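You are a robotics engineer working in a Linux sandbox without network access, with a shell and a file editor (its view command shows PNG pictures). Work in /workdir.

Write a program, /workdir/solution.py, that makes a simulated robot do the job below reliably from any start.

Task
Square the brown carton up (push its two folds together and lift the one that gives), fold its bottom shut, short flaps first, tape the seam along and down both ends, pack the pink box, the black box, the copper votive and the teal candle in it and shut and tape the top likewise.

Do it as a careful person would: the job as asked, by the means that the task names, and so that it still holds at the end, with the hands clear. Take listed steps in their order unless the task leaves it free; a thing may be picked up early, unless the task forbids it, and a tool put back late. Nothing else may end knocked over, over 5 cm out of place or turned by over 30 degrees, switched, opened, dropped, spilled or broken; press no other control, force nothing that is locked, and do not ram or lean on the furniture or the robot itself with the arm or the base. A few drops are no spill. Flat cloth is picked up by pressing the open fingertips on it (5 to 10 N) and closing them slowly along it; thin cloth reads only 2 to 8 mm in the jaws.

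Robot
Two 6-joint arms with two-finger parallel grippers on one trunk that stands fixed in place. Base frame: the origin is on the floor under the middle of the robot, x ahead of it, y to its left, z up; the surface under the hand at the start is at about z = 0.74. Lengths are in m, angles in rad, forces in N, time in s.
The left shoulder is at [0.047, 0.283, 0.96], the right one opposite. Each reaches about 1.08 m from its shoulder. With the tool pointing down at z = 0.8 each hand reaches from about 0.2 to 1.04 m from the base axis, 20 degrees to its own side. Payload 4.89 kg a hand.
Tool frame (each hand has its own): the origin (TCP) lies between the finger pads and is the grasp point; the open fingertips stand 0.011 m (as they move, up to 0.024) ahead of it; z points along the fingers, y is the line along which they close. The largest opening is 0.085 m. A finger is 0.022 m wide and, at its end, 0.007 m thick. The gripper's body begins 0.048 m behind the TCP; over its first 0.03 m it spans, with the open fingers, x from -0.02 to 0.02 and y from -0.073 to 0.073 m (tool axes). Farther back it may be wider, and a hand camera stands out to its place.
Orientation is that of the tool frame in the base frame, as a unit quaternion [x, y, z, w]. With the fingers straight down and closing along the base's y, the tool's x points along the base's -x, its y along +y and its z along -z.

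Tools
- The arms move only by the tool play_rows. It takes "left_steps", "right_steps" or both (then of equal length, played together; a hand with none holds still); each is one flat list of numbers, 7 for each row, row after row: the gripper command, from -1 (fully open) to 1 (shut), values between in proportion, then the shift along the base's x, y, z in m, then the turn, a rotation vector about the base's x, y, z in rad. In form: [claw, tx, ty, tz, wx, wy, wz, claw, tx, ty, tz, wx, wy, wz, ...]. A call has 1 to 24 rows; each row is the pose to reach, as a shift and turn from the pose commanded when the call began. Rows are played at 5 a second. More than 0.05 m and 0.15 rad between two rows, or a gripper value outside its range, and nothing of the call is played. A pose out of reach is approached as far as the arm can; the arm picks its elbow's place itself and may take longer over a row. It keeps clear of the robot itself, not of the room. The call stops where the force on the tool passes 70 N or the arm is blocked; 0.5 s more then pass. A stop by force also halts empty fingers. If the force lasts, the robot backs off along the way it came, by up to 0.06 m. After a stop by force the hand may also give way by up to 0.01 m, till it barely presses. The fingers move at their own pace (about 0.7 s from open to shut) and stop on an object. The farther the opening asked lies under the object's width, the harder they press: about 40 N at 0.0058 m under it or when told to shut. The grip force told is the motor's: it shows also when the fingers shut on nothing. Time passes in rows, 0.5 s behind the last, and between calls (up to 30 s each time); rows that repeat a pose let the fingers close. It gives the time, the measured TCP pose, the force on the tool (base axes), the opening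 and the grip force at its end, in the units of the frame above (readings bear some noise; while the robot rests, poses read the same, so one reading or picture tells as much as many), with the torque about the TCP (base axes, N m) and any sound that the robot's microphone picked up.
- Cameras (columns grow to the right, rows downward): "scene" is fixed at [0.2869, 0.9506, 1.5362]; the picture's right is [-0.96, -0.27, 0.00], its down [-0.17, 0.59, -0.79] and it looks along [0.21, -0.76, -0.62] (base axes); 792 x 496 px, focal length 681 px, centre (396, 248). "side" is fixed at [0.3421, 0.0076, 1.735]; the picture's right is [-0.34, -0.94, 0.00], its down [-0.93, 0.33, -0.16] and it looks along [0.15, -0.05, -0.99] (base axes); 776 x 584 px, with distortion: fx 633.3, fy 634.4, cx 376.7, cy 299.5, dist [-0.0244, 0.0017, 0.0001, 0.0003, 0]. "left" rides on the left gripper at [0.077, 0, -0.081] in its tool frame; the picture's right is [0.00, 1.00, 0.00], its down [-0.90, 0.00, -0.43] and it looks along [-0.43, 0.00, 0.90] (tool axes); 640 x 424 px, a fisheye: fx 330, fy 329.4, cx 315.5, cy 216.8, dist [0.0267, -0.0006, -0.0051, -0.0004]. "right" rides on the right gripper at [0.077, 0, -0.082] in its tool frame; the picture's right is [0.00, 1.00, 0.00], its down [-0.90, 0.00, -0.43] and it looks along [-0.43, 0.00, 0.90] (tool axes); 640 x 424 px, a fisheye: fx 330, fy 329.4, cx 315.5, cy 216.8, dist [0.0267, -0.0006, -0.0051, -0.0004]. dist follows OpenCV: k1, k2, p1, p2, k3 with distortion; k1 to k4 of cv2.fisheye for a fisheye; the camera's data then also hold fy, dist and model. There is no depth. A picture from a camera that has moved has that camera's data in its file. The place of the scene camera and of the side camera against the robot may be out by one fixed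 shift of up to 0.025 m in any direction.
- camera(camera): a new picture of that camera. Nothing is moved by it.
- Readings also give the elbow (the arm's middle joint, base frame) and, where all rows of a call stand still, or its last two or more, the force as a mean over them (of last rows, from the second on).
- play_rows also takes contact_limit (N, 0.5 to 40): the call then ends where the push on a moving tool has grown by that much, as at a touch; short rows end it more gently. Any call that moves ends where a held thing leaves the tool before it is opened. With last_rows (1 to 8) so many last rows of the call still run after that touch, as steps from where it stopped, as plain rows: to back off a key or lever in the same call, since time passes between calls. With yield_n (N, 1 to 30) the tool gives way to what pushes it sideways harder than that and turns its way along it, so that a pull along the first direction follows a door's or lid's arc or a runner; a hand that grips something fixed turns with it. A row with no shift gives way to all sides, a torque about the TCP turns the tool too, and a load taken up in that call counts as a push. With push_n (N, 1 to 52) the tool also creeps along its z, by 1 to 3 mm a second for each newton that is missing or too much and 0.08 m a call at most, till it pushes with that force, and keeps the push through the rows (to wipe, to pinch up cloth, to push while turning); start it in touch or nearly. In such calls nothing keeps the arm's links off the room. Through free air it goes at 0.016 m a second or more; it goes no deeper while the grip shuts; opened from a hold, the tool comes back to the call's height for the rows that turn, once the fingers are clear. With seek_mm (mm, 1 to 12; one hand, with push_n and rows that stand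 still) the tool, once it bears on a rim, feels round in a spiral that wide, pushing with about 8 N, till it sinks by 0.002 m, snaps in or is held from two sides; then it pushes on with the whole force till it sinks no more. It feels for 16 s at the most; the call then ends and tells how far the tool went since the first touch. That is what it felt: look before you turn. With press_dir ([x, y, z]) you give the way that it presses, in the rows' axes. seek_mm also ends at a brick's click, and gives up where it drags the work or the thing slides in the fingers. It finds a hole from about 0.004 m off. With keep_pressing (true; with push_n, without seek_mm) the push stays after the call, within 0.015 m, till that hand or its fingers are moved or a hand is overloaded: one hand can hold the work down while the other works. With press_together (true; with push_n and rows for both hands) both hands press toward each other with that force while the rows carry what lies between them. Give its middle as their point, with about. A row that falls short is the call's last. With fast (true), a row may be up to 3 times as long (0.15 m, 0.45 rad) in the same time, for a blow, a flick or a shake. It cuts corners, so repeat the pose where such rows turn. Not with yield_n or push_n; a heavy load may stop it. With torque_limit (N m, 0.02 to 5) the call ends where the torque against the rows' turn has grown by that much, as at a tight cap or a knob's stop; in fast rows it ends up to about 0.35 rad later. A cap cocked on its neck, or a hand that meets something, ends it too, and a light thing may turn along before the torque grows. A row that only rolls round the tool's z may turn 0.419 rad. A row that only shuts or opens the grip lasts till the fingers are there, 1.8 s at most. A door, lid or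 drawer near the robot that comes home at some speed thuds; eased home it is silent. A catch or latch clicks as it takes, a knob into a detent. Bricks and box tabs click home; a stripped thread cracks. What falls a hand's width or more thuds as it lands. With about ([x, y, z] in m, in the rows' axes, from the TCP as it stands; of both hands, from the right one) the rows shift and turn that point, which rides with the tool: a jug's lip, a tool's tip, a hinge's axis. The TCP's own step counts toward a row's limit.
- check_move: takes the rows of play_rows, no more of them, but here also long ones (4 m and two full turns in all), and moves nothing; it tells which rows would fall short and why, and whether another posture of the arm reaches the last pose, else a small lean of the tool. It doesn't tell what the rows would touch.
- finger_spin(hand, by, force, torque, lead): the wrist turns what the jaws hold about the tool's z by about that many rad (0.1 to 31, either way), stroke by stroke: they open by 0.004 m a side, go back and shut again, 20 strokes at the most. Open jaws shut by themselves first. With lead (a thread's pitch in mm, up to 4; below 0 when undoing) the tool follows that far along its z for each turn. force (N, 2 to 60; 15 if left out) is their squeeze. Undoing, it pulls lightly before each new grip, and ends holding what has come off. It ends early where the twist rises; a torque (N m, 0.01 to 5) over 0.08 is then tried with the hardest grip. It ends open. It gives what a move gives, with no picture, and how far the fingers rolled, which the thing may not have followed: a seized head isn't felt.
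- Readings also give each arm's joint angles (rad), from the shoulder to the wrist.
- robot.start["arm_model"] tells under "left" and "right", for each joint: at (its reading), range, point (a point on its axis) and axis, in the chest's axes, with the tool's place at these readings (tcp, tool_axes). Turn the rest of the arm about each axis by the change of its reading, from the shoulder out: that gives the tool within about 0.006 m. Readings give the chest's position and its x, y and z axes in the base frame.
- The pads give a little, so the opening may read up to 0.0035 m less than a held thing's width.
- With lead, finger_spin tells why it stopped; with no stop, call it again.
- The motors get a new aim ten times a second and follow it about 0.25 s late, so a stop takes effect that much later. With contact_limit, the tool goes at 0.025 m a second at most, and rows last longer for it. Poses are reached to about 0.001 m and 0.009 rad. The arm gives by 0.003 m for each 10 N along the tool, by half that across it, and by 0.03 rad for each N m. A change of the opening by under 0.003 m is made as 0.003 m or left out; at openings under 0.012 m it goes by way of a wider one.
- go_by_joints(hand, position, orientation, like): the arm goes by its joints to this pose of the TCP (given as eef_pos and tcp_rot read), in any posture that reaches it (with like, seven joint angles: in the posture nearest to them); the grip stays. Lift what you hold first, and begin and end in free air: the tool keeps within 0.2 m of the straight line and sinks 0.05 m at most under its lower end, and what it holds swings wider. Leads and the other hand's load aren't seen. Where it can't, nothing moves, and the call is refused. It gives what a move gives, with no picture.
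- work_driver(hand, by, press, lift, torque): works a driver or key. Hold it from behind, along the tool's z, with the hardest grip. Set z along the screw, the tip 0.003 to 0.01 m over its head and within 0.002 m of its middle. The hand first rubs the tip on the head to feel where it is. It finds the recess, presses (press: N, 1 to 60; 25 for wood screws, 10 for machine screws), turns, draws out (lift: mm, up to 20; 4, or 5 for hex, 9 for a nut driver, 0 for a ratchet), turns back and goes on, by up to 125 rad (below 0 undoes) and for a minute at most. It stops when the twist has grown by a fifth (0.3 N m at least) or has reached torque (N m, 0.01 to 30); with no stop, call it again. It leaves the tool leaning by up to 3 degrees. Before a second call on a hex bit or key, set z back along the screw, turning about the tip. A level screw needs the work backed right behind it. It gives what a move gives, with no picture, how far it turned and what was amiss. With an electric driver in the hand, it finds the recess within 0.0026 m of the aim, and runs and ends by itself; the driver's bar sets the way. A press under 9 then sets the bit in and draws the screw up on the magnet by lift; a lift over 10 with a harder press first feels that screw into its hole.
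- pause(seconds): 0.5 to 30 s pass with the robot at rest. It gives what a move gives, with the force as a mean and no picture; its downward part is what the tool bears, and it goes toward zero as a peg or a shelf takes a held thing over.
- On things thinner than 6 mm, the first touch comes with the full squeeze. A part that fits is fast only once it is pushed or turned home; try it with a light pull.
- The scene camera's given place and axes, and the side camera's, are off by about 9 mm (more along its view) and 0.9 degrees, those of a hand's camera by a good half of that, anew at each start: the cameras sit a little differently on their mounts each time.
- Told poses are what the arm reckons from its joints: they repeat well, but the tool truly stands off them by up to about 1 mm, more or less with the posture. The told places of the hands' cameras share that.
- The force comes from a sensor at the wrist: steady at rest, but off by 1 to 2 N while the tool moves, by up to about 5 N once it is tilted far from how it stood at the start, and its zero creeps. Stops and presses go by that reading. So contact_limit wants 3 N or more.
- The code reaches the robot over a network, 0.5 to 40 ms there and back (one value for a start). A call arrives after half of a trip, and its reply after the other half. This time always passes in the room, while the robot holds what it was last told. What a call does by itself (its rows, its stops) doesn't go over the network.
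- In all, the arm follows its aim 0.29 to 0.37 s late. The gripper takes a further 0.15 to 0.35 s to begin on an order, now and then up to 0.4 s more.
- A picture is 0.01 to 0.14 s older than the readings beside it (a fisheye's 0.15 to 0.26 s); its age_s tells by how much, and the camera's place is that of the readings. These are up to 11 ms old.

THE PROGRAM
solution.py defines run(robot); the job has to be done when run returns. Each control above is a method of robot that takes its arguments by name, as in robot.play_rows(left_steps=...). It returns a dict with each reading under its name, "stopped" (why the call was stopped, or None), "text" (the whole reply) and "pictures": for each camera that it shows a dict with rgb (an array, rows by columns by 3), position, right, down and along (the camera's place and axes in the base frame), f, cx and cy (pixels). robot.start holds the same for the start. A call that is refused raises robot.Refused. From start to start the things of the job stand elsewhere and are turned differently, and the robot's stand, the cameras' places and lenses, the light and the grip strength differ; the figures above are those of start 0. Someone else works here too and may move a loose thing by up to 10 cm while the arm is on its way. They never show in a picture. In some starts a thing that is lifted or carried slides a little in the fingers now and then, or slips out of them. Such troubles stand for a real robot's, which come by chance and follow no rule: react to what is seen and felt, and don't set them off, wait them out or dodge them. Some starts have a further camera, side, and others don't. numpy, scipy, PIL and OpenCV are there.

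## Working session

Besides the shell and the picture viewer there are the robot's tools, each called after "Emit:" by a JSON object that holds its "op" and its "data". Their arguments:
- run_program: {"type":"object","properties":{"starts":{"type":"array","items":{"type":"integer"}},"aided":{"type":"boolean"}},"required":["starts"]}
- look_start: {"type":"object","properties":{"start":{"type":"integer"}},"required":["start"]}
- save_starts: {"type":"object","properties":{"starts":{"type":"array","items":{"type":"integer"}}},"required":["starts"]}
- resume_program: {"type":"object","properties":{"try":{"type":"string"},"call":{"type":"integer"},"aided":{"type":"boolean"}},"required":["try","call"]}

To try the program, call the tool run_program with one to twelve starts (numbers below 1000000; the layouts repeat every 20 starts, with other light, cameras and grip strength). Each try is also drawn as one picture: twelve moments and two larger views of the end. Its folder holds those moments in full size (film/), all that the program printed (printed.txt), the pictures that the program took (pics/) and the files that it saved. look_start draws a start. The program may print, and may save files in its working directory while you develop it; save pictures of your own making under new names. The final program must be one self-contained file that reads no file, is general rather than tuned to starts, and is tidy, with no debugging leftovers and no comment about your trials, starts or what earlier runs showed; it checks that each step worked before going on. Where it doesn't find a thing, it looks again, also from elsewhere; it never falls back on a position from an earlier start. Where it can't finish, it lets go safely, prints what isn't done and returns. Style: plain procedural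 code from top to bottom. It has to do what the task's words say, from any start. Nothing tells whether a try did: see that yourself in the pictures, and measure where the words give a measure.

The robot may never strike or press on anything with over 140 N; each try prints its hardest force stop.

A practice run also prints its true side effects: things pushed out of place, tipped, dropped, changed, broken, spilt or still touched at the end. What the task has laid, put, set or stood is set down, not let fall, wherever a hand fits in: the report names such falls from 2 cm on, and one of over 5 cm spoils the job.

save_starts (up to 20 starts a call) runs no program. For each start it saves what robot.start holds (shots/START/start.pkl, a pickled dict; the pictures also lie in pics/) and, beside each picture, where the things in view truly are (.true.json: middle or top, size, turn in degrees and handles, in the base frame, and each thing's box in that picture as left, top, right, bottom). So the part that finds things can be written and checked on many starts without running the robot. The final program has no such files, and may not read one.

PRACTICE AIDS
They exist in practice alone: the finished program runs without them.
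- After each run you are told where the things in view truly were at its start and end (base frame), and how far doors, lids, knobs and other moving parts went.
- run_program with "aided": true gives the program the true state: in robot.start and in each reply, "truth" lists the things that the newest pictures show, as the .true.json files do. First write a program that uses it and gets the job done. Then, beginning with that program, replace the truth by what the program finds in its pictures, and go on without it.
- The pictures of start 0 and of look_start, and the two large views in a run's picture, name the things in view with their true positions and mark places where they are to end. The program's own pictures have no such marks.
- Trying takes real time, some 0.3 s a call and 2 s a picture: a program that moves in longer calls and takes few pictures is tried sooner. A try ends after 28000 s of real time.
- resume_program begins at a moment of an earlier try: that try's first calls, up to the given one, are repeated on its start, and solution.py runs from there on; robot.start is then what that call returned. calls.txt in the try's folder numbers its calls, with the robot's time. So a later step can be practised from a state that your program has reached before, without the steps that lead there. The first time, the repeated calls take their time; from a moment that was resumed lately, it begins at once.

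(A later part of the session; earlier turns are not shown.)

```bash
cd /workdir && sed -n 1230,1660p solution.py
```

```text
def packing_legs():
    splays = [leg(*zip(*splay_path(UPRIGHT, out)[::6])) for out in (X, Y)]
    return splays + [leg(right=[up(h) @ packed_pose(name) @ good_grip(name) for h in (0, 0.2)], gaps=(0, 0.055))
                     for name in GOODS]


def stations():
    """The best places to fold, tape and pack the carton; each with the way to squeeze it and the low balls of that work."""
    spins = vec([turn(Z, yaw) for yaw in range(-8, 49, 4)])
    frames = np.concatenate([pose(place) @ spins for place in grid(0.54, 0.08, 0.2, 0.2, 0.01)])
    fixed = obstacles('carton', *GOODS)
    bulk = np.r_[box_balls(0.125, 0.1, 0.01, 0.26), box_balls(0.145, 0.12, 0.15, 0.19), box_balls(0.145, 0.09, 0.02, 0.2)]
    clear = np.concatenate([ball_gap(carried(part, bulk), fixed) for part in np.array_split(frames, 50)])
    least = np.minimum(table_room(frames, 0.115, 0.09), clear).clip(max=0.02)
    for hinge, spin in ((UPRIGHT, 0), (BOTTOM_UP, 0), (BOTTOM_UP, 4)):
        least = least_room(frames @ turn(Z, spin), taping_legs(hinge), obstacles('carton', 'gun', *GOODS), least)
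    least = least_room(frames, closing_legs(UPRIGHT, 25) + closing_legs(BOTTOM_UP, 0) + packing_legs(), fixed, least)
    options = []
    for spread in (45, 32):
        free = least_room(frames, tumble_legs(spread), fixed, least)
        merit = free + 2 * free.clip(max=0.008) + uniform_filter(free.clip(0).reshape(41, 41, -1), 5, mode='constant').ravel()
        balls = low_balls(tumble_legs(spread) + taping_legs(BOTTOM_UP), bulk)
        options += [(merit[i] - 0.006 * goods_near(carried(frames[i], balls), 0.012).sum(), frames[i], spread, balls)
                    for i in np.flatnonzero(free > 0)]
    best = []
    for _, frame, spread, balls in sorted(options, key=lambda option: -option[0]):
        if len(best) < 12 and not any(spread == other[1] and same_place(frame, other[0], 1.5) for other in best):
            best.append((frame, spread, carried(frame, balls)))
    return best


def upend_room(lying, station, slant, blocks):
    """The least room while the sleeve is taken from where it lies to the station, and the low balls of that."""
    frames = upend_frames(lying, station)
    pairs = [[frames[0] @ T for T in pinch_pair(slant, 0.085)]]
    pairs += [[frame @ T for T in pinch_pair(slant)] for frame in frames[:2] + frames[3::2] + frames[-1:]]
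    legs = [leg(*zip(*pairs, [station @ T for T in pinch_pair(slant, 0.06)]), gaps=(0.046, 0.046))]
    bulk = carried(vec(frames), box_balls(0.11, 0.085, 0.002, 0.26))
    free = min(least_room(np.eye(4)[None], legs, blocks)[0], ball_gap(bulk[1:], blocks).min())
    lowered = [({hand: up(-TABLE) @ T for hand, T in poses.items()}, gaps, loads) for poses, gaps, loads in legs]
    return free, low_balls(lowered, bulk[1:].reshape(-1, 4) - (0, 0, TABLE, 0)) + (0, 0, TABLE, 0)


def best_upending(lying, station, blocks):
    """That room and those balls for the best slant of the hands, and the slant."""
    return max(((*upend_room(lying, station, slant, blocks), slant) for slant in (45, 50, 56, 64)),
               key=lambda found: min(found[0], 0.02))


SQUARED = shift(0, -0.06, 0)


def choose_opening_place(flat, station, taken):
    """Where to square the flat carton up, as near as may be to where it lies.

    Also returns the goods in the way of that, and the low balls of that and of standing the carton on end."""
    frames = vec([pose(place) @ turn(Z, heading(flat) + spin) for place in grid(*flat[:2, 3], 0.16, 0.14, 0.02)
                  for spin in range(-32, 33, 8)])
    way, spin = norm(frames[:, :2, 3] - flat[:2, 3], axis=1), np.tile(np.abs(range(-32, 33, 8)), len(frames) // 9)
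    slid = way + spin > 1e-6
    fixed = obstacles('carton', *GOODS)
    sheet = vec([(x, y, 0.006, 0) for x in np.linspace(-0.131, 0.131, 10) for y in np.linspace(-0.185, 0.185, 14)])
    arcs = [squaring_pair(2, -0.006)] + [squaring_pair(angle, 0) for angle in (14, 45, 100)]
    legs = [leg(*zip(*arcs), gaps=(0.05, 0.05)), leg(right=pressing_path(), gaps=(0, 0.05))]
    least = np.where(slid, ball_gap(carried(frames, sheet), fixed) - 0.006, 1)
    least = least_room(frames, legs, fixed, np.minimum(least, table_room(frames, 0.07, 0.19)).clip(max=0.02))
    least[slid] = least_room(frames, [leg(*slide_pair(0.01))], fixed, least)[slid] - 0.006
    alive = np.flatnonzero(least > 0.002)
    near = goods_near(carried(frames[alive], low_balls(legs, sheet[:0])), 0.004)
    near[slid[alive]] |= goods_near(carried(frames[alive][slid[alive]], low_balls(legs, sheet)), 0.008)
    for share in (0.25, 0.5, 0.75):
        passing = vec([blend(flat, T, share) for T in frames[alive]]).reshape(-1, 4, 4)
        near |= goods_near(carried(passing, sheet), 0.0) & slid[alive, None]
    costs = slid[alive] + 8 * way[alive] + 0.02 * spin[alive] + 1.5 * (near & ~taken).sum(1) + 60 * (0.012 - least[alive]).clip(0)
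    options = []
    for k in np.argsort(costs):
        if options and costs[k] > min(option[0] for option in options):
            break
        frame = frames[alive[k]]
        free, balls = min((best_upending(frame @ SQUARED @ shift(0, aside, 0), station, fixed)[:2] for aside in (-0.018, 0.012)),
                          key=lambda found: found[0])
        if free > 0.002 and ball_gap(carried(blend(flat, frame, 0.5), sheet), fixed) > -0.002:
            more = goods_near(balls, 0.008) & ~near[k]
            options.append((costs[k] + 1.5 * (more & ~taken).sum() + 100 * max(0.015 - free, 0), frame, near[k],
                            np.r_[balls, carried(frame, low_balls(legs, sheet)), carried(blend(flat, frame, 0.5), sheet)]))
    if not options:
        raise Stuck('no place to square the carton up at')
    return min(options, key=lambda option: option[0])[1:]


def grasp_legs(name, hold):
    return [leg(right=[up(height) @ hold for height in (0, 0.03, 0.08, 0.2)], gaps=(0, GOODS[name][2] + 0.014))]


def choose_grasp(name, odd=False, but=(), blocked=()):
    """How a good is best gripped: its frame, turned, the hand's pose in that frame, and the room there.

    An odd grip, which will not do for packing, may be off the middle, shallow and tilted, and may brush other goods.
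    Poses like those in which the hand was blocked are left out."""
    _, length, _, height = GOODS[name]
    frames = vec([W['things'][name] @ turn(Z, spin) for spin in range(0, 360, 180 if length else 15)])
    oddities = itertools.product((0, -0.01, 0.01, -0.02, 0.02) if length else [0], (0, SPOTS[name][2] - 0.014), (0, -10, 10, -20))
    options = []
    for offset, rise, tilt in oddities if odd else [(0, 0, 0)]:
        hold = shift(offset, 0, rise) @ turn(Y, tilt, (0, 0, height - SPOTS[name][2])) @ good_grip(name)
        free = least_room(frames, grasp_legs(name, hold), obstacles(name, *but)) + 0.007 * odd
        free = least_room(frames, grasp_legs(name, hold), obstacles(*GOODS, *but), free)
        for T in blocked:
            free[norm((frames @ hold - T) @ (0.075, 0, -0.1, 1), axis=1) < 0.015] = -1
        twist = np.nan_to_num(np.abs(solve_joints('right', frames @ hold)[:, 5]), nan=9)
        merit = np.minimum(free, 0.012) - 0.0005 * twist - 0.1 * abs(offset) - 0.15 * rise - 0.0001 * abs(tilt) - (free < 0.002)
        options += zip(merit, frames, [hold] * len(frames), free)
    return max(options, key=lambda option: option[0])[1:]


def gun_room(frames, slant):
    """The room that the left hand has at this slant to take the gun up from each of these frames."""
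    hand = gun_grip(slant)
    return least_room(frames, [leg([hand, hand @ up(-0.06), up(0.05) @ hand @ up(-0.06), up(0.17) @ hand], gaps=(0.06, 0))],
                      obstacles('gun'))


def gun_slant(gun):
    """The most slanting hand that reaches the gun's handle."""
    return max(range(GUN_LEAN, -5, -5), key=lambda slant: min(gun_room(gun[None], slant)[0], 0.01))


def choose_drag():
    """The pose in which the shut left hand presses on the gun's hub, and the shortest way to where the handle can be gripped."""
    gun, blocks = W['things']['gun'], obstacles('gun')
    ways = grid(0, 0, 0.18, 0.18, 0.015) * (1, 1, 0)
    frames = vec([shift(way) @ gun for way in ways])
    free = np.maximum(gun_room(frames, 0), gun_room(frames, 10))
    free = np.min([free, table_room(frames, 0.06, 0.06), ball_gap(carried(frames, GUN_BALLS), blocks) + 0.01], 0)
    for share in (0.33, 0.67):
        free = np.minimum(free, ball_gap(carried(vec([shift(share * way) @ gun for way in ways]), GUN_BALLS), blocks) + 0.025)
    for way in sorted(ways[free > 0.015], key=norm)[:20]:
        hands = vec([tip(apply(gun, HUB), lean(tilt, way), turn(Z, spin)[:3, 0]) for tilt in (10, 25)
                     for spin in range(0, 360, 30)])
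        ends = [np.eye(4), up(0.06), shift(way), up(0.06) @ shift(way)]
        rooms = np.min([least_room(end @ hands, [leg(np.eye(4))], blocks) for end in ends], 0)
        if rooms.max() > 0.005:
            return hands[rooms.argmax()], way
    raise Stuck('no room to take the tape gun')


def open_carton(station):
    """The room that the carton takes while it is packed."""
    return hull(station, np.concatenate(carton_shape(UPRIGHT, 0, *[-25] * 4)) * (1.06, 1.08, 1))


def choose_parking(name):
    """A spot for a good that is out of the way of all the work, and where it can be set down and gripped again; or None."""
    _, length, width, height = GOODS[name]
    frames = vec([pose(place) @ turn(Z, spin) for place in table_places(0.015) for spin in range(0, 360, 30)])
    half, radius = max(length - width, 0) / 2, width * (0.65 if length else 0.5)
    ends = carried(frames, vec((half, 0, 0.01, radius), (-half, 0, 0.01, radius)))
    local = apply(inv(W['things']['table']), frames[:, :3, 3])
    least = np.min([ball_gap(ends, obstacles(name)) - 0.015, local[:, :2].min(1) - 0.035, 0.56 - local[:, 0]], 0).clip(max=0.012)
    least = least_room(frames, grasp_legs(name, good_grip(name)), obstacles(name) + [open_carton(W['station'])], least)
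    least = least_room(frames, grasp_legs(name, choose_grasp(name, True)[1]), obstacles(name), least)
    earlier = [other for other in list(GOODS)[:list(GOODS).index(name)] if other in W['blocks']]
    work = np.concatenate([W['work']] + [carried(np.matmul(*choose_grasp(other, True, ['carton', name])[:2]),
                                                 hand_balls(GOODS[other][2] + 0.014))
                                         for other in earlier])
    spread = work[:, 3] ** 2 - (work[:, 2] - TABLE - height - 0.01).clip(0) ** 2
    work = np.c_[work[:, :2], np.full(len(work), TABLE + 0.01), np.sqrt(spread.clip(0))][spread >= 0]
    for part in np.array_split(np.flatnonzero(least > 0), 20):
        least[part] = np.minimum(least[part], pair_gap(ends[part], work[None]) - 0.01)
    if least.max() <= 0.002:
        return None
    distance = norm(frames[:, :3, 3] - W['things'][name][:3, 3], axis=1)
    return frames[np.argmax(np.where(least > 0.002, least - 0.01 * distance, -1))]


def in_the_way(work, margin):
    """For each good, whether it is this near the work's balls or has too little room to be gripped beside the open carton."""
    carton, W['blocks']['carton'] = W['blocks']['carton'], open_carton(W['station'])
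    cramped = [choose_grasp(name, but=GOODS)[2] < margin * 0.4 for name in GOODS]
    W['blocks']['carton'] = carton
    return goods_near(work, margin) | cramped


def plan_parking(wanted, urgent):
    """Spots for as many of the wanted goods as can be moved, in the order of moving; each is noted as standing there."""
    waiting, moves = [name for name, flag in zip(GOODS, wanted) if flag], []
    while waiting:
        rooms = {name: choose_grasp(name, True)[2] for name in waiting}
        name = max(waiting, key=lambda name: rooms[name] + (rooms[name] > 0.012 and urgent[list(GOODS).index(name)]))
        waiting.remove(name)
        spot = choose_parking(name) if rooms[name] > 0.002 else None
        if spot is not None:
            moves.append((name, spot))
            place_thing(name, spot)
    return moves


def plan_clearing(upending):
    """The goods to put aside for the work at the station, with their spots; and whether that leaves none in the way."""
    W['work'] = W['work at the station']
    if upending:
        W['work'] = np.r_[W['work'], best_upending(W['things']['carton'], W['station'], obstacles('carton', *GOODS))[1]]
    things, blocks = dict(W['things']), dict(W['blocks'])
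    moves = plan_parking(in_the_way(W['work'], 0.005), goods_near(W['work'], 0.005))
    clear = not goods_near(W['work'], 0).any()
    W.update(things=things, blocks=blocks)
    return moves, clear


def plan_work():
    """Choose the station. Returns where to square the carton up, and the goods to put aside first with their spots."""
    things, blocks = W['things'], W['blocks']
    for W['station'], W['spread'], work in stations():
        W.update({'things': dict(things), 'blocks': dict(blocks), 'work at the station': work})
        try:
            place, near, more = choose_opening_place(things['flat'], W['station'], in_the_way(work, 0.012))
            W['work'] = np.r_[work, more]
            moves = plan_parking(in_the_way(work, 0.012) | near | goods_near(more, 0.008), near)
            place_carton('lying', place @ SQUARED)
            if all(name in dict(moves) for name, flag in zip(GOODS, near) if flag) and plan_clearing(True)[1]:
                return place, moves
        except Stuck:
            continue
        finally:
            W.update(things=things, blocks=blocks)
    raise Stuck('no place to work at')


# ---------------------------------------------------------------- feeling the way

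NOTHING = np.zeros((0, 4))


def both(frame, path):
    """The left and the right hand's poses along a path of pairs in this frame."""
    return [[frame @ pair[i] for pair in path] for i in (0, 1)]


def nudged(hand, way):
    return shift(way) @ W['aim'][hand]


def bear(hand, way, wanted, tare, most=0.008, stiffness=2500):
    """Move a hand along way till it presses with about the wanted force. Returns how far that was."""
    gone = 0
    for _ in range(9):
        lack = wanted - (tare - force(hand)) @ way
        step = np.clip(np.clip(lack / stiffness, -0.003, 5 / stiffness), -most - gone, most - gone)
        if -2.5 < lack < 0.8 or abs(step) < 0.0003:
            break
        must(move(**{hand: nudged(hand, step * way)}, hold=2), 'pressing')
        gone += step
    return gone


def withdraw(*hands, height=0.1):
    """Draw hands back along their fingers and up."""
    back = {hand: W['aim'][hand] @ up(-0.04) for hand in hands}
    must(move(**{hand: [T, up(height - 0.04) @ T] for hand, T in back.items()}, step=0.03), 'withdrawing')


def bring(hand, goal, name):
    """Take what a hand holds up to the goal's height and then there. Returns whether the hand still holds it."""
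    try:
        rise = goal[2, 3] - W['aim'][hand][2, 3]
        if rise > 0.02 and name in GOODS:
            must(move(**{hand: nudged(hand, rise * Z)}, step=0.025), 'lifting the ' + name)
        if gripping(hand):
            travel(**{'left': AWAY, hand: goal}, but=[name])
    except Stuck:
        if gripping(hand):
            raise
    return gripping(hand)


# ---------------------------------------------------------------- the goods

def short_of(hand, T):
    return norm(W['at'][hand][:3, 3] - T[:3, 3])


def pick_up(name, odd=False):
    """Lift a good with the right hand. Returns False if the hand has no room for that."""
    _, length, width, _ = GOODS[name]
    blocked = []
    for _ in range(8):
        frame, hold, free = choose_grasp(name, odd, blocked=blocked)
        if free < 0.002 or len(blocked) > 2:
            return False
        before = W['things'][name]
        travel(left=AWAY, right=up(0.09) @ frame @ hold, right_gap=width + 0.014)
        if not still_there(name):
            continue
        now = W['things'][name]
        frame = shift(now[:3, 3] - before[:3, 3]) @ turn(Z, wrap(heading(now) - heading(before), 180), before[:3, 3]) @ frame
        hand = frame @ hold
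        move(right=up(0.055) @ hand, hold=1)
        if move(right=hand, contact_limit=7) and short_of('right', hand) > 0.004:
            blocked.append(hand)
        else:
            grip(right=width - 0.003)
            if grip_force('right') < (4.5 if length else 10):
                grip(right=width - 0.006)
            if gripping('right'):
                lower = good_shape(name)[0] * (1, 1, 0.2)
                W['load']['right'] = carried(inv(hold), np.c_[lower, np.full(len(lower), 0.012)])
                W['held'] = name, frame, hold
                if not move(right=up(0.12) @ hand, step=0.02, hold=1) and gripping('right'):
                    return True
                del W['load']['right']
        grip(right=width + 0.014)
        must(move(right=up(0.12) @ hand), 'leaving the ' + name)
    raise Stuck('the %s could not be picked up' % name)


def put_down(target=None, height=0.1):
    """Take the held good to that height over the target (or over where it stood) and set it down.

    Returns 'down', 'lost', or 'blocked' if it is still held."""
    name, home, hold = W['held']
    hand = (home if target is None else target) @ hold
    if bring('right', up(height) @ hand, name):
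        move(right=up(-0.008) @ hand, contact_limit=5)
        if gripping('right') and short_of('right', hand) > 0.02:
            must(move(right=up(height) @ hand, step=0.02), 'lifting the ' + name)
            return 'blocked'
    there = gripping('right') or short_of('right', hand) < 0.02
    del W['load']['right']
    grip(right=GOODS[name][2] + 0.008)
    back = W['aim']['right'] @ up(-0.04)
    must(move(right=[back, up(max(0, hand[2, 3] + height - back[2, 3])) @ back], step=0.025, hold=2), 'leaving the ' + name)
    return 'down' if there else 'lost'


def nearest_good(name):
    others = [other for other in GOODS if other != name and other in W['blocks']]
    if not others:
        raise Stuck('no room to grip the ' + name)
    return min(others, key=lambda other: norm(W['things'][other][:3, 3] - W['things'][name][:3, 3]))


def set_aside(name, spot=None):
    """Move a good out of the way, to this spot or to any. Returns False if there is no room for that."""
    for _ in range(4):
        spot = choose_parking(name) if spot is None else spot
        if spot is None or not pick_up(name, True):
            return False
        result = put_down(spot)
        if result == 'down':
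            place_thing(name, spot)
            return True
        if result == 'blocked':
            put_down()
        look_over_goods()
        spot = None
    raise Stuck('the %s could not be put aside' % name)


def clear_station(upending):
    for _ in range(3):
        if all(set_aside(name, spot) for name, spot in plan_clearing(upending)[0]):
            return


def look_over_goods():
    for name in GOODS:
        if name in W['blocks']:
            find_again(name)


# ---------------------------------------------------------------- squaring the carton up

def make_room():
    """Choose where to work, and move the goods that are in the way there. Returns where to square the carton up."""
    for _ in range(4):
        place, moves = plan_work()
        stuck = next((name for name, spot in moves if not set_aside(name, spot)), None)
        if stuck is None:
            return place
        if not set_aside(nearest_good(stuck)):
            break
    raise Stuck('the goods could not be moved out of the way')


def slide_flat(place):
    """Press on the flat carton with both hands and slide it there."""
    travel(*[W['things']['flat'] @ T for T in slide_pair(0.07)], left_gap=0, right_gap=0)
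    if not still_there('flat'):
        return False
    flat = W['things']['flat']
    must(move(*both(flat, [slide_pair(0.03)]), hold=2), 'coming down on the carton')
    tares = {hand: force(hand) for hand in HANDS}
    must(move(*both(flat, [slide_pair(0.009)]), step=0.008, hold=2), 'pressing on the carton')
    for hand in HANDS:
        bear(hand, -Z, 7, tares[hand], 0.005)
    pressing = [inv(flat) @ W['aim'][hand] for hand in HANDS]
    must(move(*[[blend(flat, place, share) @ T for share in np.linspace(0.2, 1, 5)] for T in pressing], step=0.008, hold=1),
         'sliding the carton')
    place_thing('flat', place)
    must(move(*both(place, [slide_pair(0.07)]), step=0.02), 'leaving the carton')
    return True


def bend_walls(flat):
    """Raise the flat carton's upper fold, and press its walls over as far as they go, so that they spring back to square.

    Returns False if the folds were missed."""
    def arc(angles, squeezes):
        return both(flat, [squaring_pair(*at) for at in zip(angles, squeezes)])

    across = flat[:3, 1]
    must(move(*arc([2], [-0.005]), step=0.02, hold=2), 'going to the folds')
    tare = force('left')
    must(move(*arc([2], [0.0088]), step=0.003, hold=1), 'pushing the folds together')
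    must(move(*arc([5, 8, 11, 14], [0.0088] * 4), step=0.015, hold=2), 'lifting the fold')
    if (force('left') - tare) @ across < 10:
        return False
    angles = np.arange(18, 101, 4.1)
    stop = move(*arc(angles, np.interp(angles, (14, 30, 45), (0.0088, 0.0007, 0))), step=0.015, hold=1)
    if stop and W['at']['right'][2, 3] < TABLE + 0.15:
        return False
    away = nudged('left', 0.04 * across)
    must(move(left=[away, shift(0.08 * across + 0.15 * Z) @ away]), 'leaving the fold')
    pressing = [flat @ T for T in pressing_path()]
    must(move(right=pressing, step=0.012, hold=19), 'bending the walls over')
    must(move(right=[pressing[2], up(0.005) @ pressing[1], up(0.025) @ pressing[0]], step=0.02), 'letting the walls spring back')
    return True
```

```bash
cd /workdir && sed -n 1660,2100p solution.py
```

```text
def square_up():
    """Make room, bring the flat carton to its place, and open it to a sleeve that lies on a long wall."""
    place = make_room()
    for _ in range(7):
        flat = W['things']['flat']
        if norm(flat[:3, 3] - place[:3, 3]) > 0.008 or abs(heading(flat) - heading(place)) > 2.5:
            if not slide_flat(place):
                place = make_room()
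                continue
        travel(*[W['things']['flat'] @ up(0.06) @ T for T in squaring_pair(2, -0.005)], left_gap=0.05, right_gap=0.05)
        if not still_there('flat'):
            place = make_room()
            continue
        flat = W['things']['flat']
        if norm(flat[:3, 3] - place[:3, 3]) > 0.008 or abs(heading(flat) - heading(place)) > 2.5:
            continue
        bent = bend_walls(flat)
        if bent:
            place_carton('lying', flat @ SQUARED)
        must(move(**{hand: nudged(hand, 0.01 * SIDE[hand] * flat[:3, 1] + 0.07 * Z) for hand in HANDS}), 'leaving the folds')
        if bent and see_carton('lying'):
            return
        find_again('flat')
    raise Stuck('the carton did not square up')


# ---------------------------------------------------------------- turning the carton

def carry_carton(path):
    """Both hands take the carton along a path of pairs, and back if it meets something. Returns whether they got there."""
    W['load'] = dict.fromkeys(HANDS, NOTHING)
    stop = move(*zip(*path[1:-1]), step=0.022) or move(*[up(0.02) @ T for T in path[-1]], contact_limit=12)
    if not stop:
        move(*path[-1], step=0.012, hold=2)
    elif 'held thing left' not in stop:
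        reached = np.argmin([norm(pair[0] - W['aim']['left']) for pair in path[:-1]])
        move(*zip(*path[reached::-1]), step=0.015)
    W['load'] = {}
    return not stop


def stand_on_end():
    """Take the sleeve by its short bottom flaps and stand it at the station, bottom up."""
    for _ in range(6):
        clear_station(True)
        lying = W['things']['carton']
        slant = best_upending(lying, W['station'], obstacles('carton'))[2]
        frames = upend_frames(lying, up(0.001) @ W['station'])
        travel(*[frames[0] @ T for T in pinch_pair(slant, 0.085, W['shear'])], left_gap=0.046, right_gap=0.046)
        if not still_there('carton'):
            continue
        pinch = [frames[0] @ T for T in pinch_pair(slant, 0, W['shear'])]
        if not move(*pinch, contact_limit=8) or max(map(short_of, HANDS, pinch)) < 0.01:
            grip(left=0, right=0)
            grips = [inv(frames[0]) @ W['aim'][hand] for hand in HANDS]
            if min(map(opening, HANDS)) > 0.0008 and carry_carton([[frame @ T for T in grips] for frame in frames]):
                place_carton('sleeve', W['station'])
        grip(left=0.03, right=0.03)
        must(move(*[W['aim'][hand] @ up(-0.07) for hand in HANDS], step=0.025), 'leaving the flaps')
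        state = see_carton('sleeve', 'lying')
        if state == 'sleeve':
            return clear_station(False)
        if state is None:
            break
        look_over_goods()
    raise Stuck('the carton could not be stood on end')


def turn_over():
    """Squeeze the carton between both hands and turn it upright, in two quarter turns."""
    states = ('bottom shut', 'on end', 'open')
    k = 0
    for _ in range(7):
        start = W['things']['carton']
        hover, near, tight = (tumble_path(k, start, up(0.001) @ W['station'], W['spread'], gap)[0]
                              for gap in (0.03, 0.012, -0.002))
        travel(*[up(0.06) @ T for T in hover[0]], left_gap=0.06, right_gap=0.06)
        if not still_there('carton'):
            clear_station(False)
            continue
        must(move(*near[0], step=0.02, hold=2), 'going to the walls')
        must(move(*tight[0], step=0.005, hold=2), 'squeezing the walls')
        if carry_carton(tight):
            place_carton(states[k + 1], W['station'])
        across = unit(W['aim']['left'][:3, 3] - W['aim']['right'][:3, 3])
        must(move(*[[nudged(hand, SIDE[hand] * out * across + height * Z)
                     for out, height in ((0.01, 0), (0.03, 0), (0.05, 0.08))] for hand in HANDS],
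                  step=0.02), 'leaving the walls')
        state = see_carton(states[k + 1], states[k])
        if state is None:
            break
        if state == states[k]:
            look_over_goods()
            clear_station(False)
        k = states.index(state)
        if k == 2:
            return
    raise Stuck('the carton could not be turned over')


# ---------------------------------------------------------------- shutting and taping

def splay_flaps(hinge):
    """Bend the upper flaps outward, so that they are clear of each other and a hand has room between them."""
    frame, state = W['things']['carton'], 'splayed sleeve' if hinge == BOTTOM_UP else 'splayed'
    for out in (X, Y):
        path = splay_path(hinge, out)
        travel(*[frame @ T for T in path[0]], left_gap=0, right_gap=0)
        must(move(*both(frame, path[1:2]), step=0.02), 'going between the flaps')
        must(move(*both(frame, path[2:]), step=0.01, hold=2), 'bending the flaps out')
        must(move(*both(frame, [up(height) @ path[4] for height in (0.03, 0.05)]), step=0.015), 'leaving the flaps')
    place_carton(state, frame)
    if not see_carton(state):
        raise Stuck('the open carton is not to be found')


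def fold_flaps(hinge):
    """Fold the short flaps, then the long ones; the right hand ends holding all of them down."""
    for _ in range(3):
        frame, splay = W['things']['carton'], max(0, -W['bends'].min())
        short = short_flaps_path(hinge, splay)
        travel(*[frame @ T for T in short[0]], left_gap=0, right_gap=0)
        must(move(*both(frame, short[1:2]), step=0.025), 'going to the short flaps')
        if not move(*both(frame, short[2:5]), step=0.01, contact_limit=20):
            break
        must(move(*both(frame, short[1::-1]), step=0.02), 'leaving the short flaps')
        splay_flaps(hinge)
    else:
        raise Stuck('the short flaps are jammed')
    left, right = left_flap_path(hinge, splay), right_flap_path(hinge, splay)
    straddle = [frame @ T for T in straddle_path(hinge)]
    must(move(*both(frame, short[5:]), step=0.01, hold=2), 'folding the short flaps')
    must(move(right=[frame @ short[i][1] for i in (-3, -5)], step=0.02), 'leaving the near flap')
    W['grip']['right'] = WIDE
    must(move(right=[up(0.02) @ W['aim']['right'], up(0.02) @ straddle[0], straddle[0]], step=0.02, hold=2),
         'opening over the near flap')
    must(move(right=straddle[1:], step=0.01, hold=2), 'holding the short flaps')
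    must(move(left=nudged('left', 0.04 * frame[:3, 0] + 0.07 * Z)), 'leaving the far flap')
    travel(left=frame @ left[0])
    must(move(left=frame @ left[1], step=0.025, hold=2), 'going to the left flap')
    tare = force('left')
    must(move(left=[frame @ T for T in left[2:] + [up(-0.006) @ left[-1]]], step=0.01, hold=2), 'folding the left flap')
    must(move(right=nudged('right', 0.11 * Z), step=0.03, hold=2), 'leaving the short flaps')
    bear('left', -Z, 20, tare)
    travel(right=frame @ right[0], right_gap=0.06)
    must(move(right=frame @ right[1], step=0.025, hold=2), 'going to the right flap')
    W['tare'] = force('right')
    must(move(right=[frame @ T for T in right[2:] + [up(-0.006) @ right[-1]]], step=0.01, hold=2), 'folding the right flap')
    must(move(left=nudged('left', 0.05 * frame[:3, 1] + 0.08 * Z), step=0.03, hold=2), 'leaving the left flap')
    state = 'bottom shut' if hinge == BOTTOM_UP else 'top shut'
    place_carton(state, frame)
    if not see_carton(state, hands=['left']):
        raise Stuck('the flaps are not shut')


def holds_gun():
    return gripping('left') and 0.015 < opening('left') < 0.035


def drag_gun():
    """Press on the gun where it lies too near something to be gripped, and draw it away."""
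    hand, way = choose_drag()
    travel(left=up(0.06) @ hand, left_gap=0)
    must(move(left=up(0.015) @ hand, hold=2), 'going to the tape gun')
    tare = force('left')
    move(left=up(-0.008) @ hand, contact_limit=6)
    bear('left', -Z, 12, tare)
    move(left=nudged('left', way), step=0.008, hold=1)
    must(move(left=nudged('left', 0.06 * Z)), 'leaving the tape gun')
    place_thing('gun', shift(way) @ W['things']['gun'])
    find_again('gun')


def fetch_gun():
    """Lift the gun. Its handle rises first in a loose grip, so that the head hangs lower than it is to be for taping."""
    for _ in range(8):
        slant = gun_slant(W['things']['gun'])
        if gun_room(W['things']['gun'][None], slant)[0] <= 0:
            drag_gun()
            continue
        travel(left=up(0.05) @ W['things']['gun'] @ gun_grip(slant) @ up(-0.06), left_gap=0.06)
        if not still_there('gun'):
            continue
        hand = W['things']['gun'] @ gun_grip(slant)
        move(left=hand @ up(-0.045), hold=1)
        if not move(left=hand, contact_limit=7):
            grip(left=0.0195)
            W['load']['left'] = gun_load(GUN_LEAN, GUN_SAG)
            if holds_gun():
                move(left=up(0.2 * sin(GUN_LEAN + 5 - slant)) @ hand, step=0.01, hold=2)
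                grip(left=0)
            if holds_gun() and not move(left=up(0.17) @ hand, step=0.02, hold=1) and holds_gun():
                del W['blocks']['gun']
                return
            del W['load']['left']
        grip(left=0.06)
        withdraw('left')
    raise Stuck('the tape gun could not be picked up')


def return_gun():
    """Lay the gun down where it was taken from; if it has slipped, find it and see to that."""
    home = W['things']['gun']
    for _ in range(3):
        hand = home @ gun_grip(gun_slant(home))
        W['load']['left'] = gun_load(GUN_LEAN, GUN_SAG)
        if holds_gun() and bring('left', up(0.17) @ hand, 'gun'):
            slide = see_handle()[0]
            nearer = home @ shift(-max(slide - 0.016, 0), 0, 0)
            hand = nearer @ gun_grip(gun_slant(nearer))
            move(left=[up(0.17) @ hand, up(0.025) @ hand], step=0.015, hold=2)
        laid = holds_gun()
        if laid:
            move(left=up(-0.002) @ hand, contact_limit=8)
        del W['load']['left']
        grip(left=0.06)
        withdraw('left')
        if laid:
            return place_thing('gun', home)
        find_again('gun', W['lost'] @ inv(gun_grip(GUN_LEAN)))
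        if same_place(W['things']['gun'], home, 3):
            return
        fetch_gun()
    raise Stuck('the tape gun could not be put back')


def ready_gun(hinge):
    """Push the gun's head against the left wall, which turns it in the fingers to a known lean, and take it to the near end.

    Returns whether it got there without sliding or turning again."""
    frame = W['things']['carton']
    approach = [frame @ T for T in gun_approach(hinge)]
    for _ in range(4):
        W['load']['left'] = gun_load(GUN_LEAN, GUN_SAG)
        travel(left=frame @ truing_pose(hinge, 0.07))
        must(move(left=frame @ truing_pose(hinge, 0), step=0.01, hold=2), 'truing the tape gun')
        must(move(left=approach[0], step=0.025, hold=2), 'leaving the wall')
        W['load']['left'] = gun_load(GUN_LEAN)
        slide, before = see_handle()
        if slide > 0.022:
            break
        must(move(left=approach[1:], step=0.02, hold=2), 'going to the near end')
        after = see_handle()[1]
        if (before & after).sum() > 0.8 * (before | after).sum():
            return True
    return False


def hold_beside_seam(hinge):
    """The right hand gives the seam free and holds the carton down beside it."""
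    frame = W['things']['carton']
    W['grip']['right'] = 0.066
    lifted = nudged('right', 0.04 * Z)
    must(move(right=[lifted, shift(-0.11 * frame[:3, 1]) @ lifted]), 'leaving the seam')
    W['grip']['right'] = 0
    must(move(right=up(0.03) @ frame @ side_hold(hinge), hold=2), 'going to the side')
    note(W['reply'], ['right'])
    W['tare'] = force('right')
    must(move(right=up(-0.003) @ frame @ side_hold(hinge), step=0.008, hold=2), 'holding the carton')


def lay_tape(hinge):
    """Roll the tape up the near end, along the seam and down the far end, and cut it.

    Returns whether the tape was heard to run on each of the three, and to part only when it was well down the far end."""
    frame = W['things']['carton']
    ahead = frame[:3, 0]

    def roll(*points, step=0.006):
        must(move(left=[frame @ taping_pose(hinge, *point) for point in points], step=step, hold=2), 'taping')

    def ran(rips):
        whole = heard('rip') >= rips and not heard('snap') and holds_gun()
        W['heard'] = []
        return whole

    def press_on_wall(x, heights, pitch, way):
        roll((x, heights[0], pitch), step=0.012)
        tare = force('left')
        x += way * bear('left', way * ahead, 2.6, tare, 0.024, 800)
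        twists = [2, 3.2, 4.5, 6, 8, 11]
        for z, wanted in zip(heights[1:], (6, 4.5)):
            roll((x, z, pitch, way * twists[0]))
            while twists[1:] and way * (tare - force('left')) @ ahead < wanted:
                del twists[0]
                roll((x, z, pitch, way * twists[0]))
        return x, way * twists[0]

    low = -0.047 if hinge == BOTTOM_UP else -0.044
    W['heard'] = []
    for pitch in (15, 17, 15, 18):
        near, twist = press_on_wall(-0.133, (low, low, -0.028), pitch, 1)
        if heard('rip'):
            break
        roll((-0.135, -0.028, pitch))
    else:
        return False
    W['heard'] = []
    roll((near, 0.004, pitch, twist), (near, 0.012, 14, 1), (near + 0.003, 0.02, 10), (near + 0.011, 0.027, 4),
         (near + 0.023, 0.027, 0))
    if not ran(1):
        return False
    tare = force('left')
    roll((near + 0.023, 0.019, 0))
    top = 0.019 - bear('left', -Z, 8, tare, 0.016)
    beyond = near + 0.238 + top
    for x, pitch, sink in ((-0.07, -3, 0), (-0.04, -5, 0), (0.02, -5, 0), (0.06, -20, 0.001), (0.075, -35, 0.0025),
                           (0.09, -50, 0.0025)):
        top -= sink
        roll((x, top, pitch), step=0.008)
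        if x == -0.04 and W['grip']['right'] > 0:
            if not ran(1):
                return False
            hold_beside_seam(hinge)
        if (tare - force('left')) @ ahead > 5:
            return False
        top -= bear('left', -Z, 8, tare, 0.004, 2500 + 28 * pitch)
    roll((beyond, top, -50))
    if not ran(3):
        return False
    far, twist = press_on_wall(beyond, top - vec(0.01, 0.02, 0.04), -50, -1)
    whole = ran(1)
    roll((far, top - 0.059, -50, twist), step=0.002)
    snaps = heard('snap')
    for depth, pitch in ((0.059, -42), (0.056, -38), (0.051, -34), (0.045, -29)):
        roll((far, top - depth, pitch, twist))
        if heard('snap') > snaps:
            break
    roll((far, top - depth, pitch))
    return whole and heard('snap') > 0


def clear_gun():
    """Take the gun's head off the carton, whichever face it is on."""
    frame = W['things']['carton']
    x = apply(inv(frame) @ W['aim']['left'] @ inv(gun_grip(GUN_LEAN)), ROLLER)[0]
    out = frame[:3, 0] * np.sign(x) * (abs(x) > 0.1)
    must(move(left=[nudged('left', 0.03 * out + 0.01 * Z), nudged('left', 0.045 * out + 0.085 * Z)], step=0.015),
         'leaving the tape')


def tape_seam(hinge):
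    """The left hand tapes while the right one holds the flaps down; afterwards they must stay shut by themselves."""
    state = 'bottom shut' if hinge == BOTTOM_UP else 'top shut'
    for _ in range(5):
        fetch_gun()
        bear('right', -Z, 12 if W['grip']['right'] > 0 else 18, W['tare'])
        try:
            whole = ready_gun(hinge) and lay_tape(hinge)
        except Stuck:
            if holds_gun():
                raise
            whole = False
        clear_gun()
        if whole:
            withdraw('right')
        return_gun()
        if whole and see_carton(state, state.replace('shut', 'sprung')) == state:
            return
        if whole or not see_carton(state, hands=['left']):
            break
    raise Stuck('the tape does not hold')


# ---------------------------------------------------------------- packing

def pack(name):
    """Set a good down on the carton's floor, which is felt at the right depth."""
    for _ in range(6):
        if not pick_up(name):
            if not set_aside(name) and not set_aside(nearest_good(name)):
                break
            continue
        result = put_down(W['things']['carton'] @ packed_pose(name), 0.21)
        if result == 'blocked' and see_carton('splayed', hands=['left']):
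            result = put_down(W['things']['carton'] @ packed_pose(name), 0.21)
        if result == 'down':
            del W['blocks'][name]
            return
        if result == 'blocked':
            break
        find_again(name, W['lost'])
    raise Stuck('the %s could not be packed' % name)


def pack_goods():
    W['work'] = W['work at the station']
    for name in GOODS:
        pack(name)
    if not see_carton('splayed'):
        raise Stuck('the packed carton is not to be found')


# ---------------------------------------------------------------- the job

STEPS = [('find the things', survey),
         ('square the carton up', square_up),
         ('stand it on end', stand_on_end),
         ('fold its bottom shut', lambda: fold_flaps(BOTTOM_UP)),
         ('tape its bottom', lambda: tape_seam(BOTTOM_UP)),
         ('turn it upright', turn_over),
         ('spread its top flaps', lambda: splay_flaps(UPRIGHT)),
         ('pack the goods', pack_goods),
         ('fold its top shut', lambda: fold_flaps(UPRIGHT)),
         ('tape its top', lambda: tape_seam(UPRIGHT))]


def let_go():
    """Put down what is held, as far as that can be done, and take the hands off the work."""
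    chores = []
    if 'left' in W['load'] and holds_gun():
        chores += [clear_gun, return_gun]
    if 'right' in W['load'] and gripping('right'):
        chores.append(put_down)
    chores += [lambda hand=hand: move(**{hand: nudged(hand, 0.08 * Z)}, contact_limit=15) for hand in reversed(HANDS)]
    for chore in chores:
        try:
            chore()
        except Exception as why:
            print('While letting go:', why)


def run(robot):
    """Do the steps in their order; each checks its own work and raises Stuck if it cannot be made good."""
    start_up(robot)
    for i, (_, step) in enumerate(STEPS):
        try:
            step()
        except Exception as why:
            let_go()
            print('Stopped: %s. Not done: %s.' % (why, '; '.join(what for what, _ in STEPS[i:])))
            return
    print('The carton is set up, packed and taped.')
```

```bash
cd /workdir && cp solution.py final_075.py && cp -r src src_075 && md5sum solution.py
```

```text
44bb00a8e8fdc63f7f48ab40ec8c216d  solution.py
```

Emit:
{"op": "run_program", "data": {"starts": [703,704,709,710,716,717,718,719,700,701,702,705], "aided": false}}

```text
start 703: the program ran to its end; ended at 855 s after 360 calls; force stops 0; side effects: none; picture: runs/075_start703/film.png
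truly, at the start (base frame, m): brown carton middle [0.78, 0.169, 0.742], turned -106.0 degrees; pink box middle [0.733, -0.266, 0.763], turned -21.0 degrees; brown carton inside top [0.737, 0.182, 0.823], turned -106.0 degrees; black box middle [0.557, -0.133, 0.757], turned 46.0 degrees; copper votive middle [0.558, 0.082, 0.771], turned 176.0 degrees; teal candle middle [0.467, 0.052, 0.773], turned 100.0 degrees; brown carton left bottom flap middle [0.703, 0.218, 0.748], turned to 0.0 degrees (shut 90.0, open 0.0); brown carton front bottom flap middle [0.692, 0.195, 0.742], turned to 0.0 degrees (shut 90.0, open 0.0); brown carton back bottom flap middle [0.647, 0.042, 0.751], turned to 0.0 degrees (shut 90.0, open 0.0); brown carton left wall middle [0.787, 0.193, 0.748], turned to 2.0 degrees (shut 90.0, open 0.0); brown carton back wall middle [0.735, 0.016, 0.751], turned to 178.0 degrees (shut 90.0, open 0.0); brown carton left top flap middle [0.871, 0.169, 0.748], turned to 0.0 degrees (shut 90.0, open 0.0); brown carton front top flap middle [0.867, 0.144, 0.742], turned to 0.0 degrees (shut 90.0, open 0.0); brown carton back top flap middle [0.822, -0.01, 0.751], turned to 0.0 degrees (shut 90.0, open 0.0)
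truly, at the end (base frame, m): brown carton middle [0.564, 0.104, 0.792], turned 17.0 degrees; pink box middle [0.616, 0.068, 0.77], turned -73.0 degrees; brown carton inside top [0.588, 0.026, 0.748], turned 17.0 degrees; black box middle [0.565, -0.011, 0.764], turned -73.0 degrees; copper votive middle [0.641, -0.006, 0.778], turned -104.0 degrees; teal candle middle [0.541, 0.062, 0.78], turned 117.0 degrees; brown carton front top flap middle [0.576, 0.065, 0.843], turned to 90.2 degrees (shut 90.0, open 0.0); brown carton left top flap middle [0.527, 0.009, 0.839], turned to 89.9 degrees (shut 90.0, open 0.0); brown carton back top flap middle [0.606, -0.012, 0.843], turned to 90.2 degrees (shut 90.0, open 0.0); brown carton right top flap middle [0.655, 0.044, 0.839], turned to 89.9 degrees (shut 90.0, open 0.0); brown carton left wall middle [0.489, -0.004, 0.792], turned to 87.7 degrees (shut 90.0, open 0.0); brown carton back wall middle [0.618, -0.051, 0.792], turned to 92.3 degrees (shut 90.0, open 0.0); brown carton right wall middle [0.693, 0.058, 0.792], turned to 87.7 degrees (shut 90.0, open 0.0); video lamp switch middle [0.529, -0.461, 1.033], slid to 0.008 (shut 0.0, open 0.008); brown carton left bottom flap middle [0.527, 0.009, 0.745], turned to 89.7 degrees (shut 90.0, open 0.0); brown carton front bottom flap middle [0.576, 0.065, 0.742], turned to 90.0 degrees (shut 90.0, open 0.0)
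truly, parts that move: brown carton left bottom flap turns from 90 (shut) to 0 (open) degrees: 0 at the start, -0.2 to 91.8 on the way, 89.7 at the end; brown carton front bottom flap turns from 90 (shut) to 0 (open) degrees: 0 at the start, 0 to 90.3 on the way, 90 at the end; brown carton back bottom flap turns from 90 (shut) to 0 (open) degrees: 0 at the start, 0 to 90.3 on the way, 90 at the end; brown carton left wall turns from 90 (shut) to 0 (open) degrees: 2 at the start, 2 to 135 on the way, 87.7 at the end; brown carton back wall turns from 90 (shut) to 0 (open) degrees: 178 at the start, 45 to 178 on the way, 92.3 at the end; brown carton left top flap turns from 90 (shut) to 0 (open) degrees: 0 at the start, -48.6 to 90.2 on the way, 89.9 at the end; brown carton front top flap turns from 90 (shut) to 0 (open) degrees: 0 at the start, -45.2 to 90.3 on the way, 90.2 at the end; brown carton back top flap turns from 90 (shut) to 0 (open) degrees: 0 at the start, -44.9 to 90.3 on the way, 90.2 at the end
The carton is set up, packed and taped.

start 704: the program ran to its end; ended at 828 s after 380 calls; force stops 0; side effects: none; picture: runs/075_start704/film.png
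truly, at the start (base frame, m): brown carton middle [0.347, 0.143, 0.742], turned -63.0 degrees; pink box middle [0.253, -0.196, 0.763], turned -48.0 degrees; brown carton inside top [0.307, 0.123, 0.823], turned -63.0 degrees; black box middle [0.567, -0.193, 0.757], turned -139.0 degrees; copper votive middle [0.433, -0.25, 0.771], turned -37.0 degrees; teal candle middle [0.347, -0.245, 0.773], turned 101.0 degrees; video lamp switch middle [0.65, -0.502, 1.033], slid to 0.008 (shut 0.0, open 0.008); red tape gun middle [0.436, 0.416, 0.769], turned 11.0 degrees; brown carton left top flap middle [0.413, 0.205, 0.748], turned to 0.0 degrees (shut 90.0, open 0.0); brown carton front top flap middle [0.428, 0.185, 0.742], turned to 0.0 degrees (shut 90.0, open 0.0); brown carton right wall middle [0.431, -0.022, 0.745], turned to 2.0 degrees (shut 90.0, open 0.0); brown carton right bottom flap middle [0.353, -0.061, 0.745], turned to -0.0 degrees (shut 90.0, open 0.0); brown carton back wall middle [0.419, 0.001, 0.751], turned to 178.0 degrees (shut 90.0, open 0.0); brown carton right top flap middle [0.509, 0.018, 0.745], turned to -0.0 degrees (shut 90.0, open 0.0); brown carton back bottom flap middle [0.338, -0.041, 0.751], turned to 0.0 degrees (shut 90.0, open 0.0); carton leaflet middle [0.743, 0.009, 0.873], turned -91.0 degrees
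truly, at the end (base frame, m): brown carton middle [0.599, 0.137, 0.792], turned -2.0 degrees; pink box middle [0.628, 0.085, 0.77], turned 78.0 degrees; brown carton inside top [0.596, 0.055, 0.748], turned -2.0 degrees; black box middle [0.556, 0.031, 0.764], turned 76.0 degrees; copper votive middle [0.602, 0.009, 0.776], turned -126.0 degrees; teal candle middle [0.582, 0.107, 0.779], turned 173.0 degrees; red tape gun middle [0.441, 0.421, 0.769], turned 12.0 degrees; brown carton left top flap middle [0.533, 0.059, 0.839], turned to 90.0 degrees (shut 90.0, open 0.0); brown carton left wall middle [0.492, 0.059, 0.792], turned to 87.6 degrees (shut 90.0, open 0.0); brown carton back top flap middle [0.601, 0.014, 0.843], turned to 89.7 degrees (shut 90.0, open 0.0); brown carton back wall middle [0.599, -0.027, 0.792], turned to 92.4 degrees (shut 90.0, open 0.0); brown carton left bottom flap middle [0.533, 0.059, 0.745], turned to 89.7 degrees (shut 90.0, open 0.0); brown carton front top flap middle [0.598, 0.096, 0.843], turned to 90.3 degrees (shut 90.0, open 0.0); brown carton back bottom flap middle [0.601, 0.014, 0.742], turned to 90.0 degrees (shut 90.0, open 0.0); brown carton right top flap middle [0.665, 0.051, 0.839], turned to 90.0 degrees (shut 90.0, open 0.0); brown carton front bottom flap middle [0.598, 0.096, 0.742], turned to 90.0 degrees (shut 90.0, open 0.0)
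truly, parts that move: video lamp switch slides from 0 (shut) to 8 (open) mm: 8 at the start, 8 to 8 on the way, 8 at the end; brown carton left top flap turns from 90 (shut) to 0 (open) degrees: 0 at the start, -47.4 to 90 on the way, 90 at the end; brown carton front top flap turns from 90 (shut) to 0 (open) degrees: 0 at the start, -45.4 to 90.3 on the way, 90.3 at the end; brown carton right wall turns from 90 (shut) to 0 (open) degrees: 2 at the start, 2 to 90.5 on the way, 87.6 at the end; brown carton right bottom flap turns from 90 (shut) to 0 (open) degrees: -0 at the start, -0.4 to 93.6 on the way, 89.8 at the end; brown carton back wall turns from 90 (shut) to 0 (open) degrees: 178 at the start, 45 to 178 on the way, 92.4 at the end; brown carton right top flap turns from 90 (shut) to 0 (open) degrees: -0 at the start, -43.1 to 90 on the way, 90 at the end; brown carton back bottom flap turns from 90 (shut) to 0 (open) degrees: 0 at the start, 0 to 90.3 on the way, 90 at the end
While letting go: leaving the tape: stopped in row 3 (left hand): the arm was blocked; the commanded pose is now the measured one
Stopped: taping: stopped in row 6 (left hand): the arm was blocked (hand on something outside); the commanded pose is now the measured one. Not done: tape its top.

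start 709: the program ran to its end; ended at 904 s after 387 calls; force stops 0; side effects: none; picture: runs/075_start709/film.png
truly, at the start (base frame, m): pink box middle [0.447, -0.234, 0.763], turned 43.0 degrees; brown carton inside top [0.717, 0.124, 0.823], turned -131.0 degrees; black box middle [0.359, -0.173, 0.757], turned 36.0 degrees; copper votive middle [0.423, -0.068, 0.771], turned -89.0 degrees; teal candle middle [0.382, 0.084, 0.773], turned -75.0 degrees; carton leaflet middle [0.744, -0.262, 0.873], turned -139.0 degrees; brown carton right top flap middle [0.695, -0.103, 0.745], turned to -0.0 degrees (shut 90.0, open 0.0); brown carton back top flap middle [0.715, -0.086, 0.751], turned to 0.0 degrees (shut 90.0, open 0.0); brown carton right wall middle [0.629, -0.046, 0.745], turned to 2.0 degrees (shut 90.0, open 0.0); brown carton back wall middle [0.646, -0.026, 0.751], turned to 178.0 degrees (shut 90.0, open 0.0); brown carton right bottom flap middle [0.563, 0.012, 0.745], turned to -0.0 degrees (shut 90.0, open 0.0); brown carton back bottom flap middle [0.577, 0.034, 0.751], turned to 0.0 degrees (shut 90.0, open 0.0); brown carton left bottom flap middle [0.701, 0.171, 0.748], turned to 0.0 degrees (shut 90.0, open 0.0); brown carton front bottom flap middle [0.682, 0.154, 0.742], turned to 0.0 degrees (shut 90.0, open 0.0); red tape gun middle [0.87, 0.254, 0.769], turned -45.0 degrees; brown carton left wall middle [0.767, 0.113, 0.748], turned to 2.0 degrees (shut 90.0, open 0.0)
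truly, at the end (base frame, m): brown carton middle [0.424, 0.032, 0.792], turned 6.0 degrees; pink box middle [0.469, -0.016, 0.77], turned 96.0 degrees; brown carton inside top [0.433, -0.049, 0.748], turned 6.0 degrees; black box middle [0.405, -0.089, 0.764], turned -84.0 degrees; copper votive middle [0.479, -0.096, 0.778], turned -143.0 degrees; teal candle middle [0.394, -0.003, 0.78], turned -39.0 degrees; brown carton front top flap middle [0.429, -0.009, 0.843], turned to 90.2 degrees (shut 90.0, open 0.0); brown carton back top flap middle [0.444, -0.09, 0.843], turned to 90.2 degrees (shut 90.0, open 0.0); brown carton left top flap middle [0.37, -0.055, 0.839], turned to 89.9 degrees (shut 90.0, open 0.0); brown carton right top flap middle [0.502, -0.044, 0.839], turned to 89.9 degrees (shut 90.0, open 0.0); brown carton back wall middle [0.448, -0.13, 0.792], turned to 92.3 degrees (shut 90.0, open 0.0); brown carton left wall middle [0.33, -0.061, 0.792], turned to 87.7 degrees (shut 90.0, open 0.0); video lamp switch middle [0.387, -0.532, 1.033], slid to 0.008 (shut 0.0, open 0.008); brown carton right wall middle [0.543, -0.038, 0.792], turned to 87.7 degrees (shut 90.0, open 0.0); brown carton left bottom flap middle [0.37, -0.055, 0.745], turned to 89.7 degrees (shut 90.0, open 0.0); brown carton front bottom flap middle [0.429, -0.009, 0.742], turned to 90.0 degrees (shut 90.0, open 0.0)
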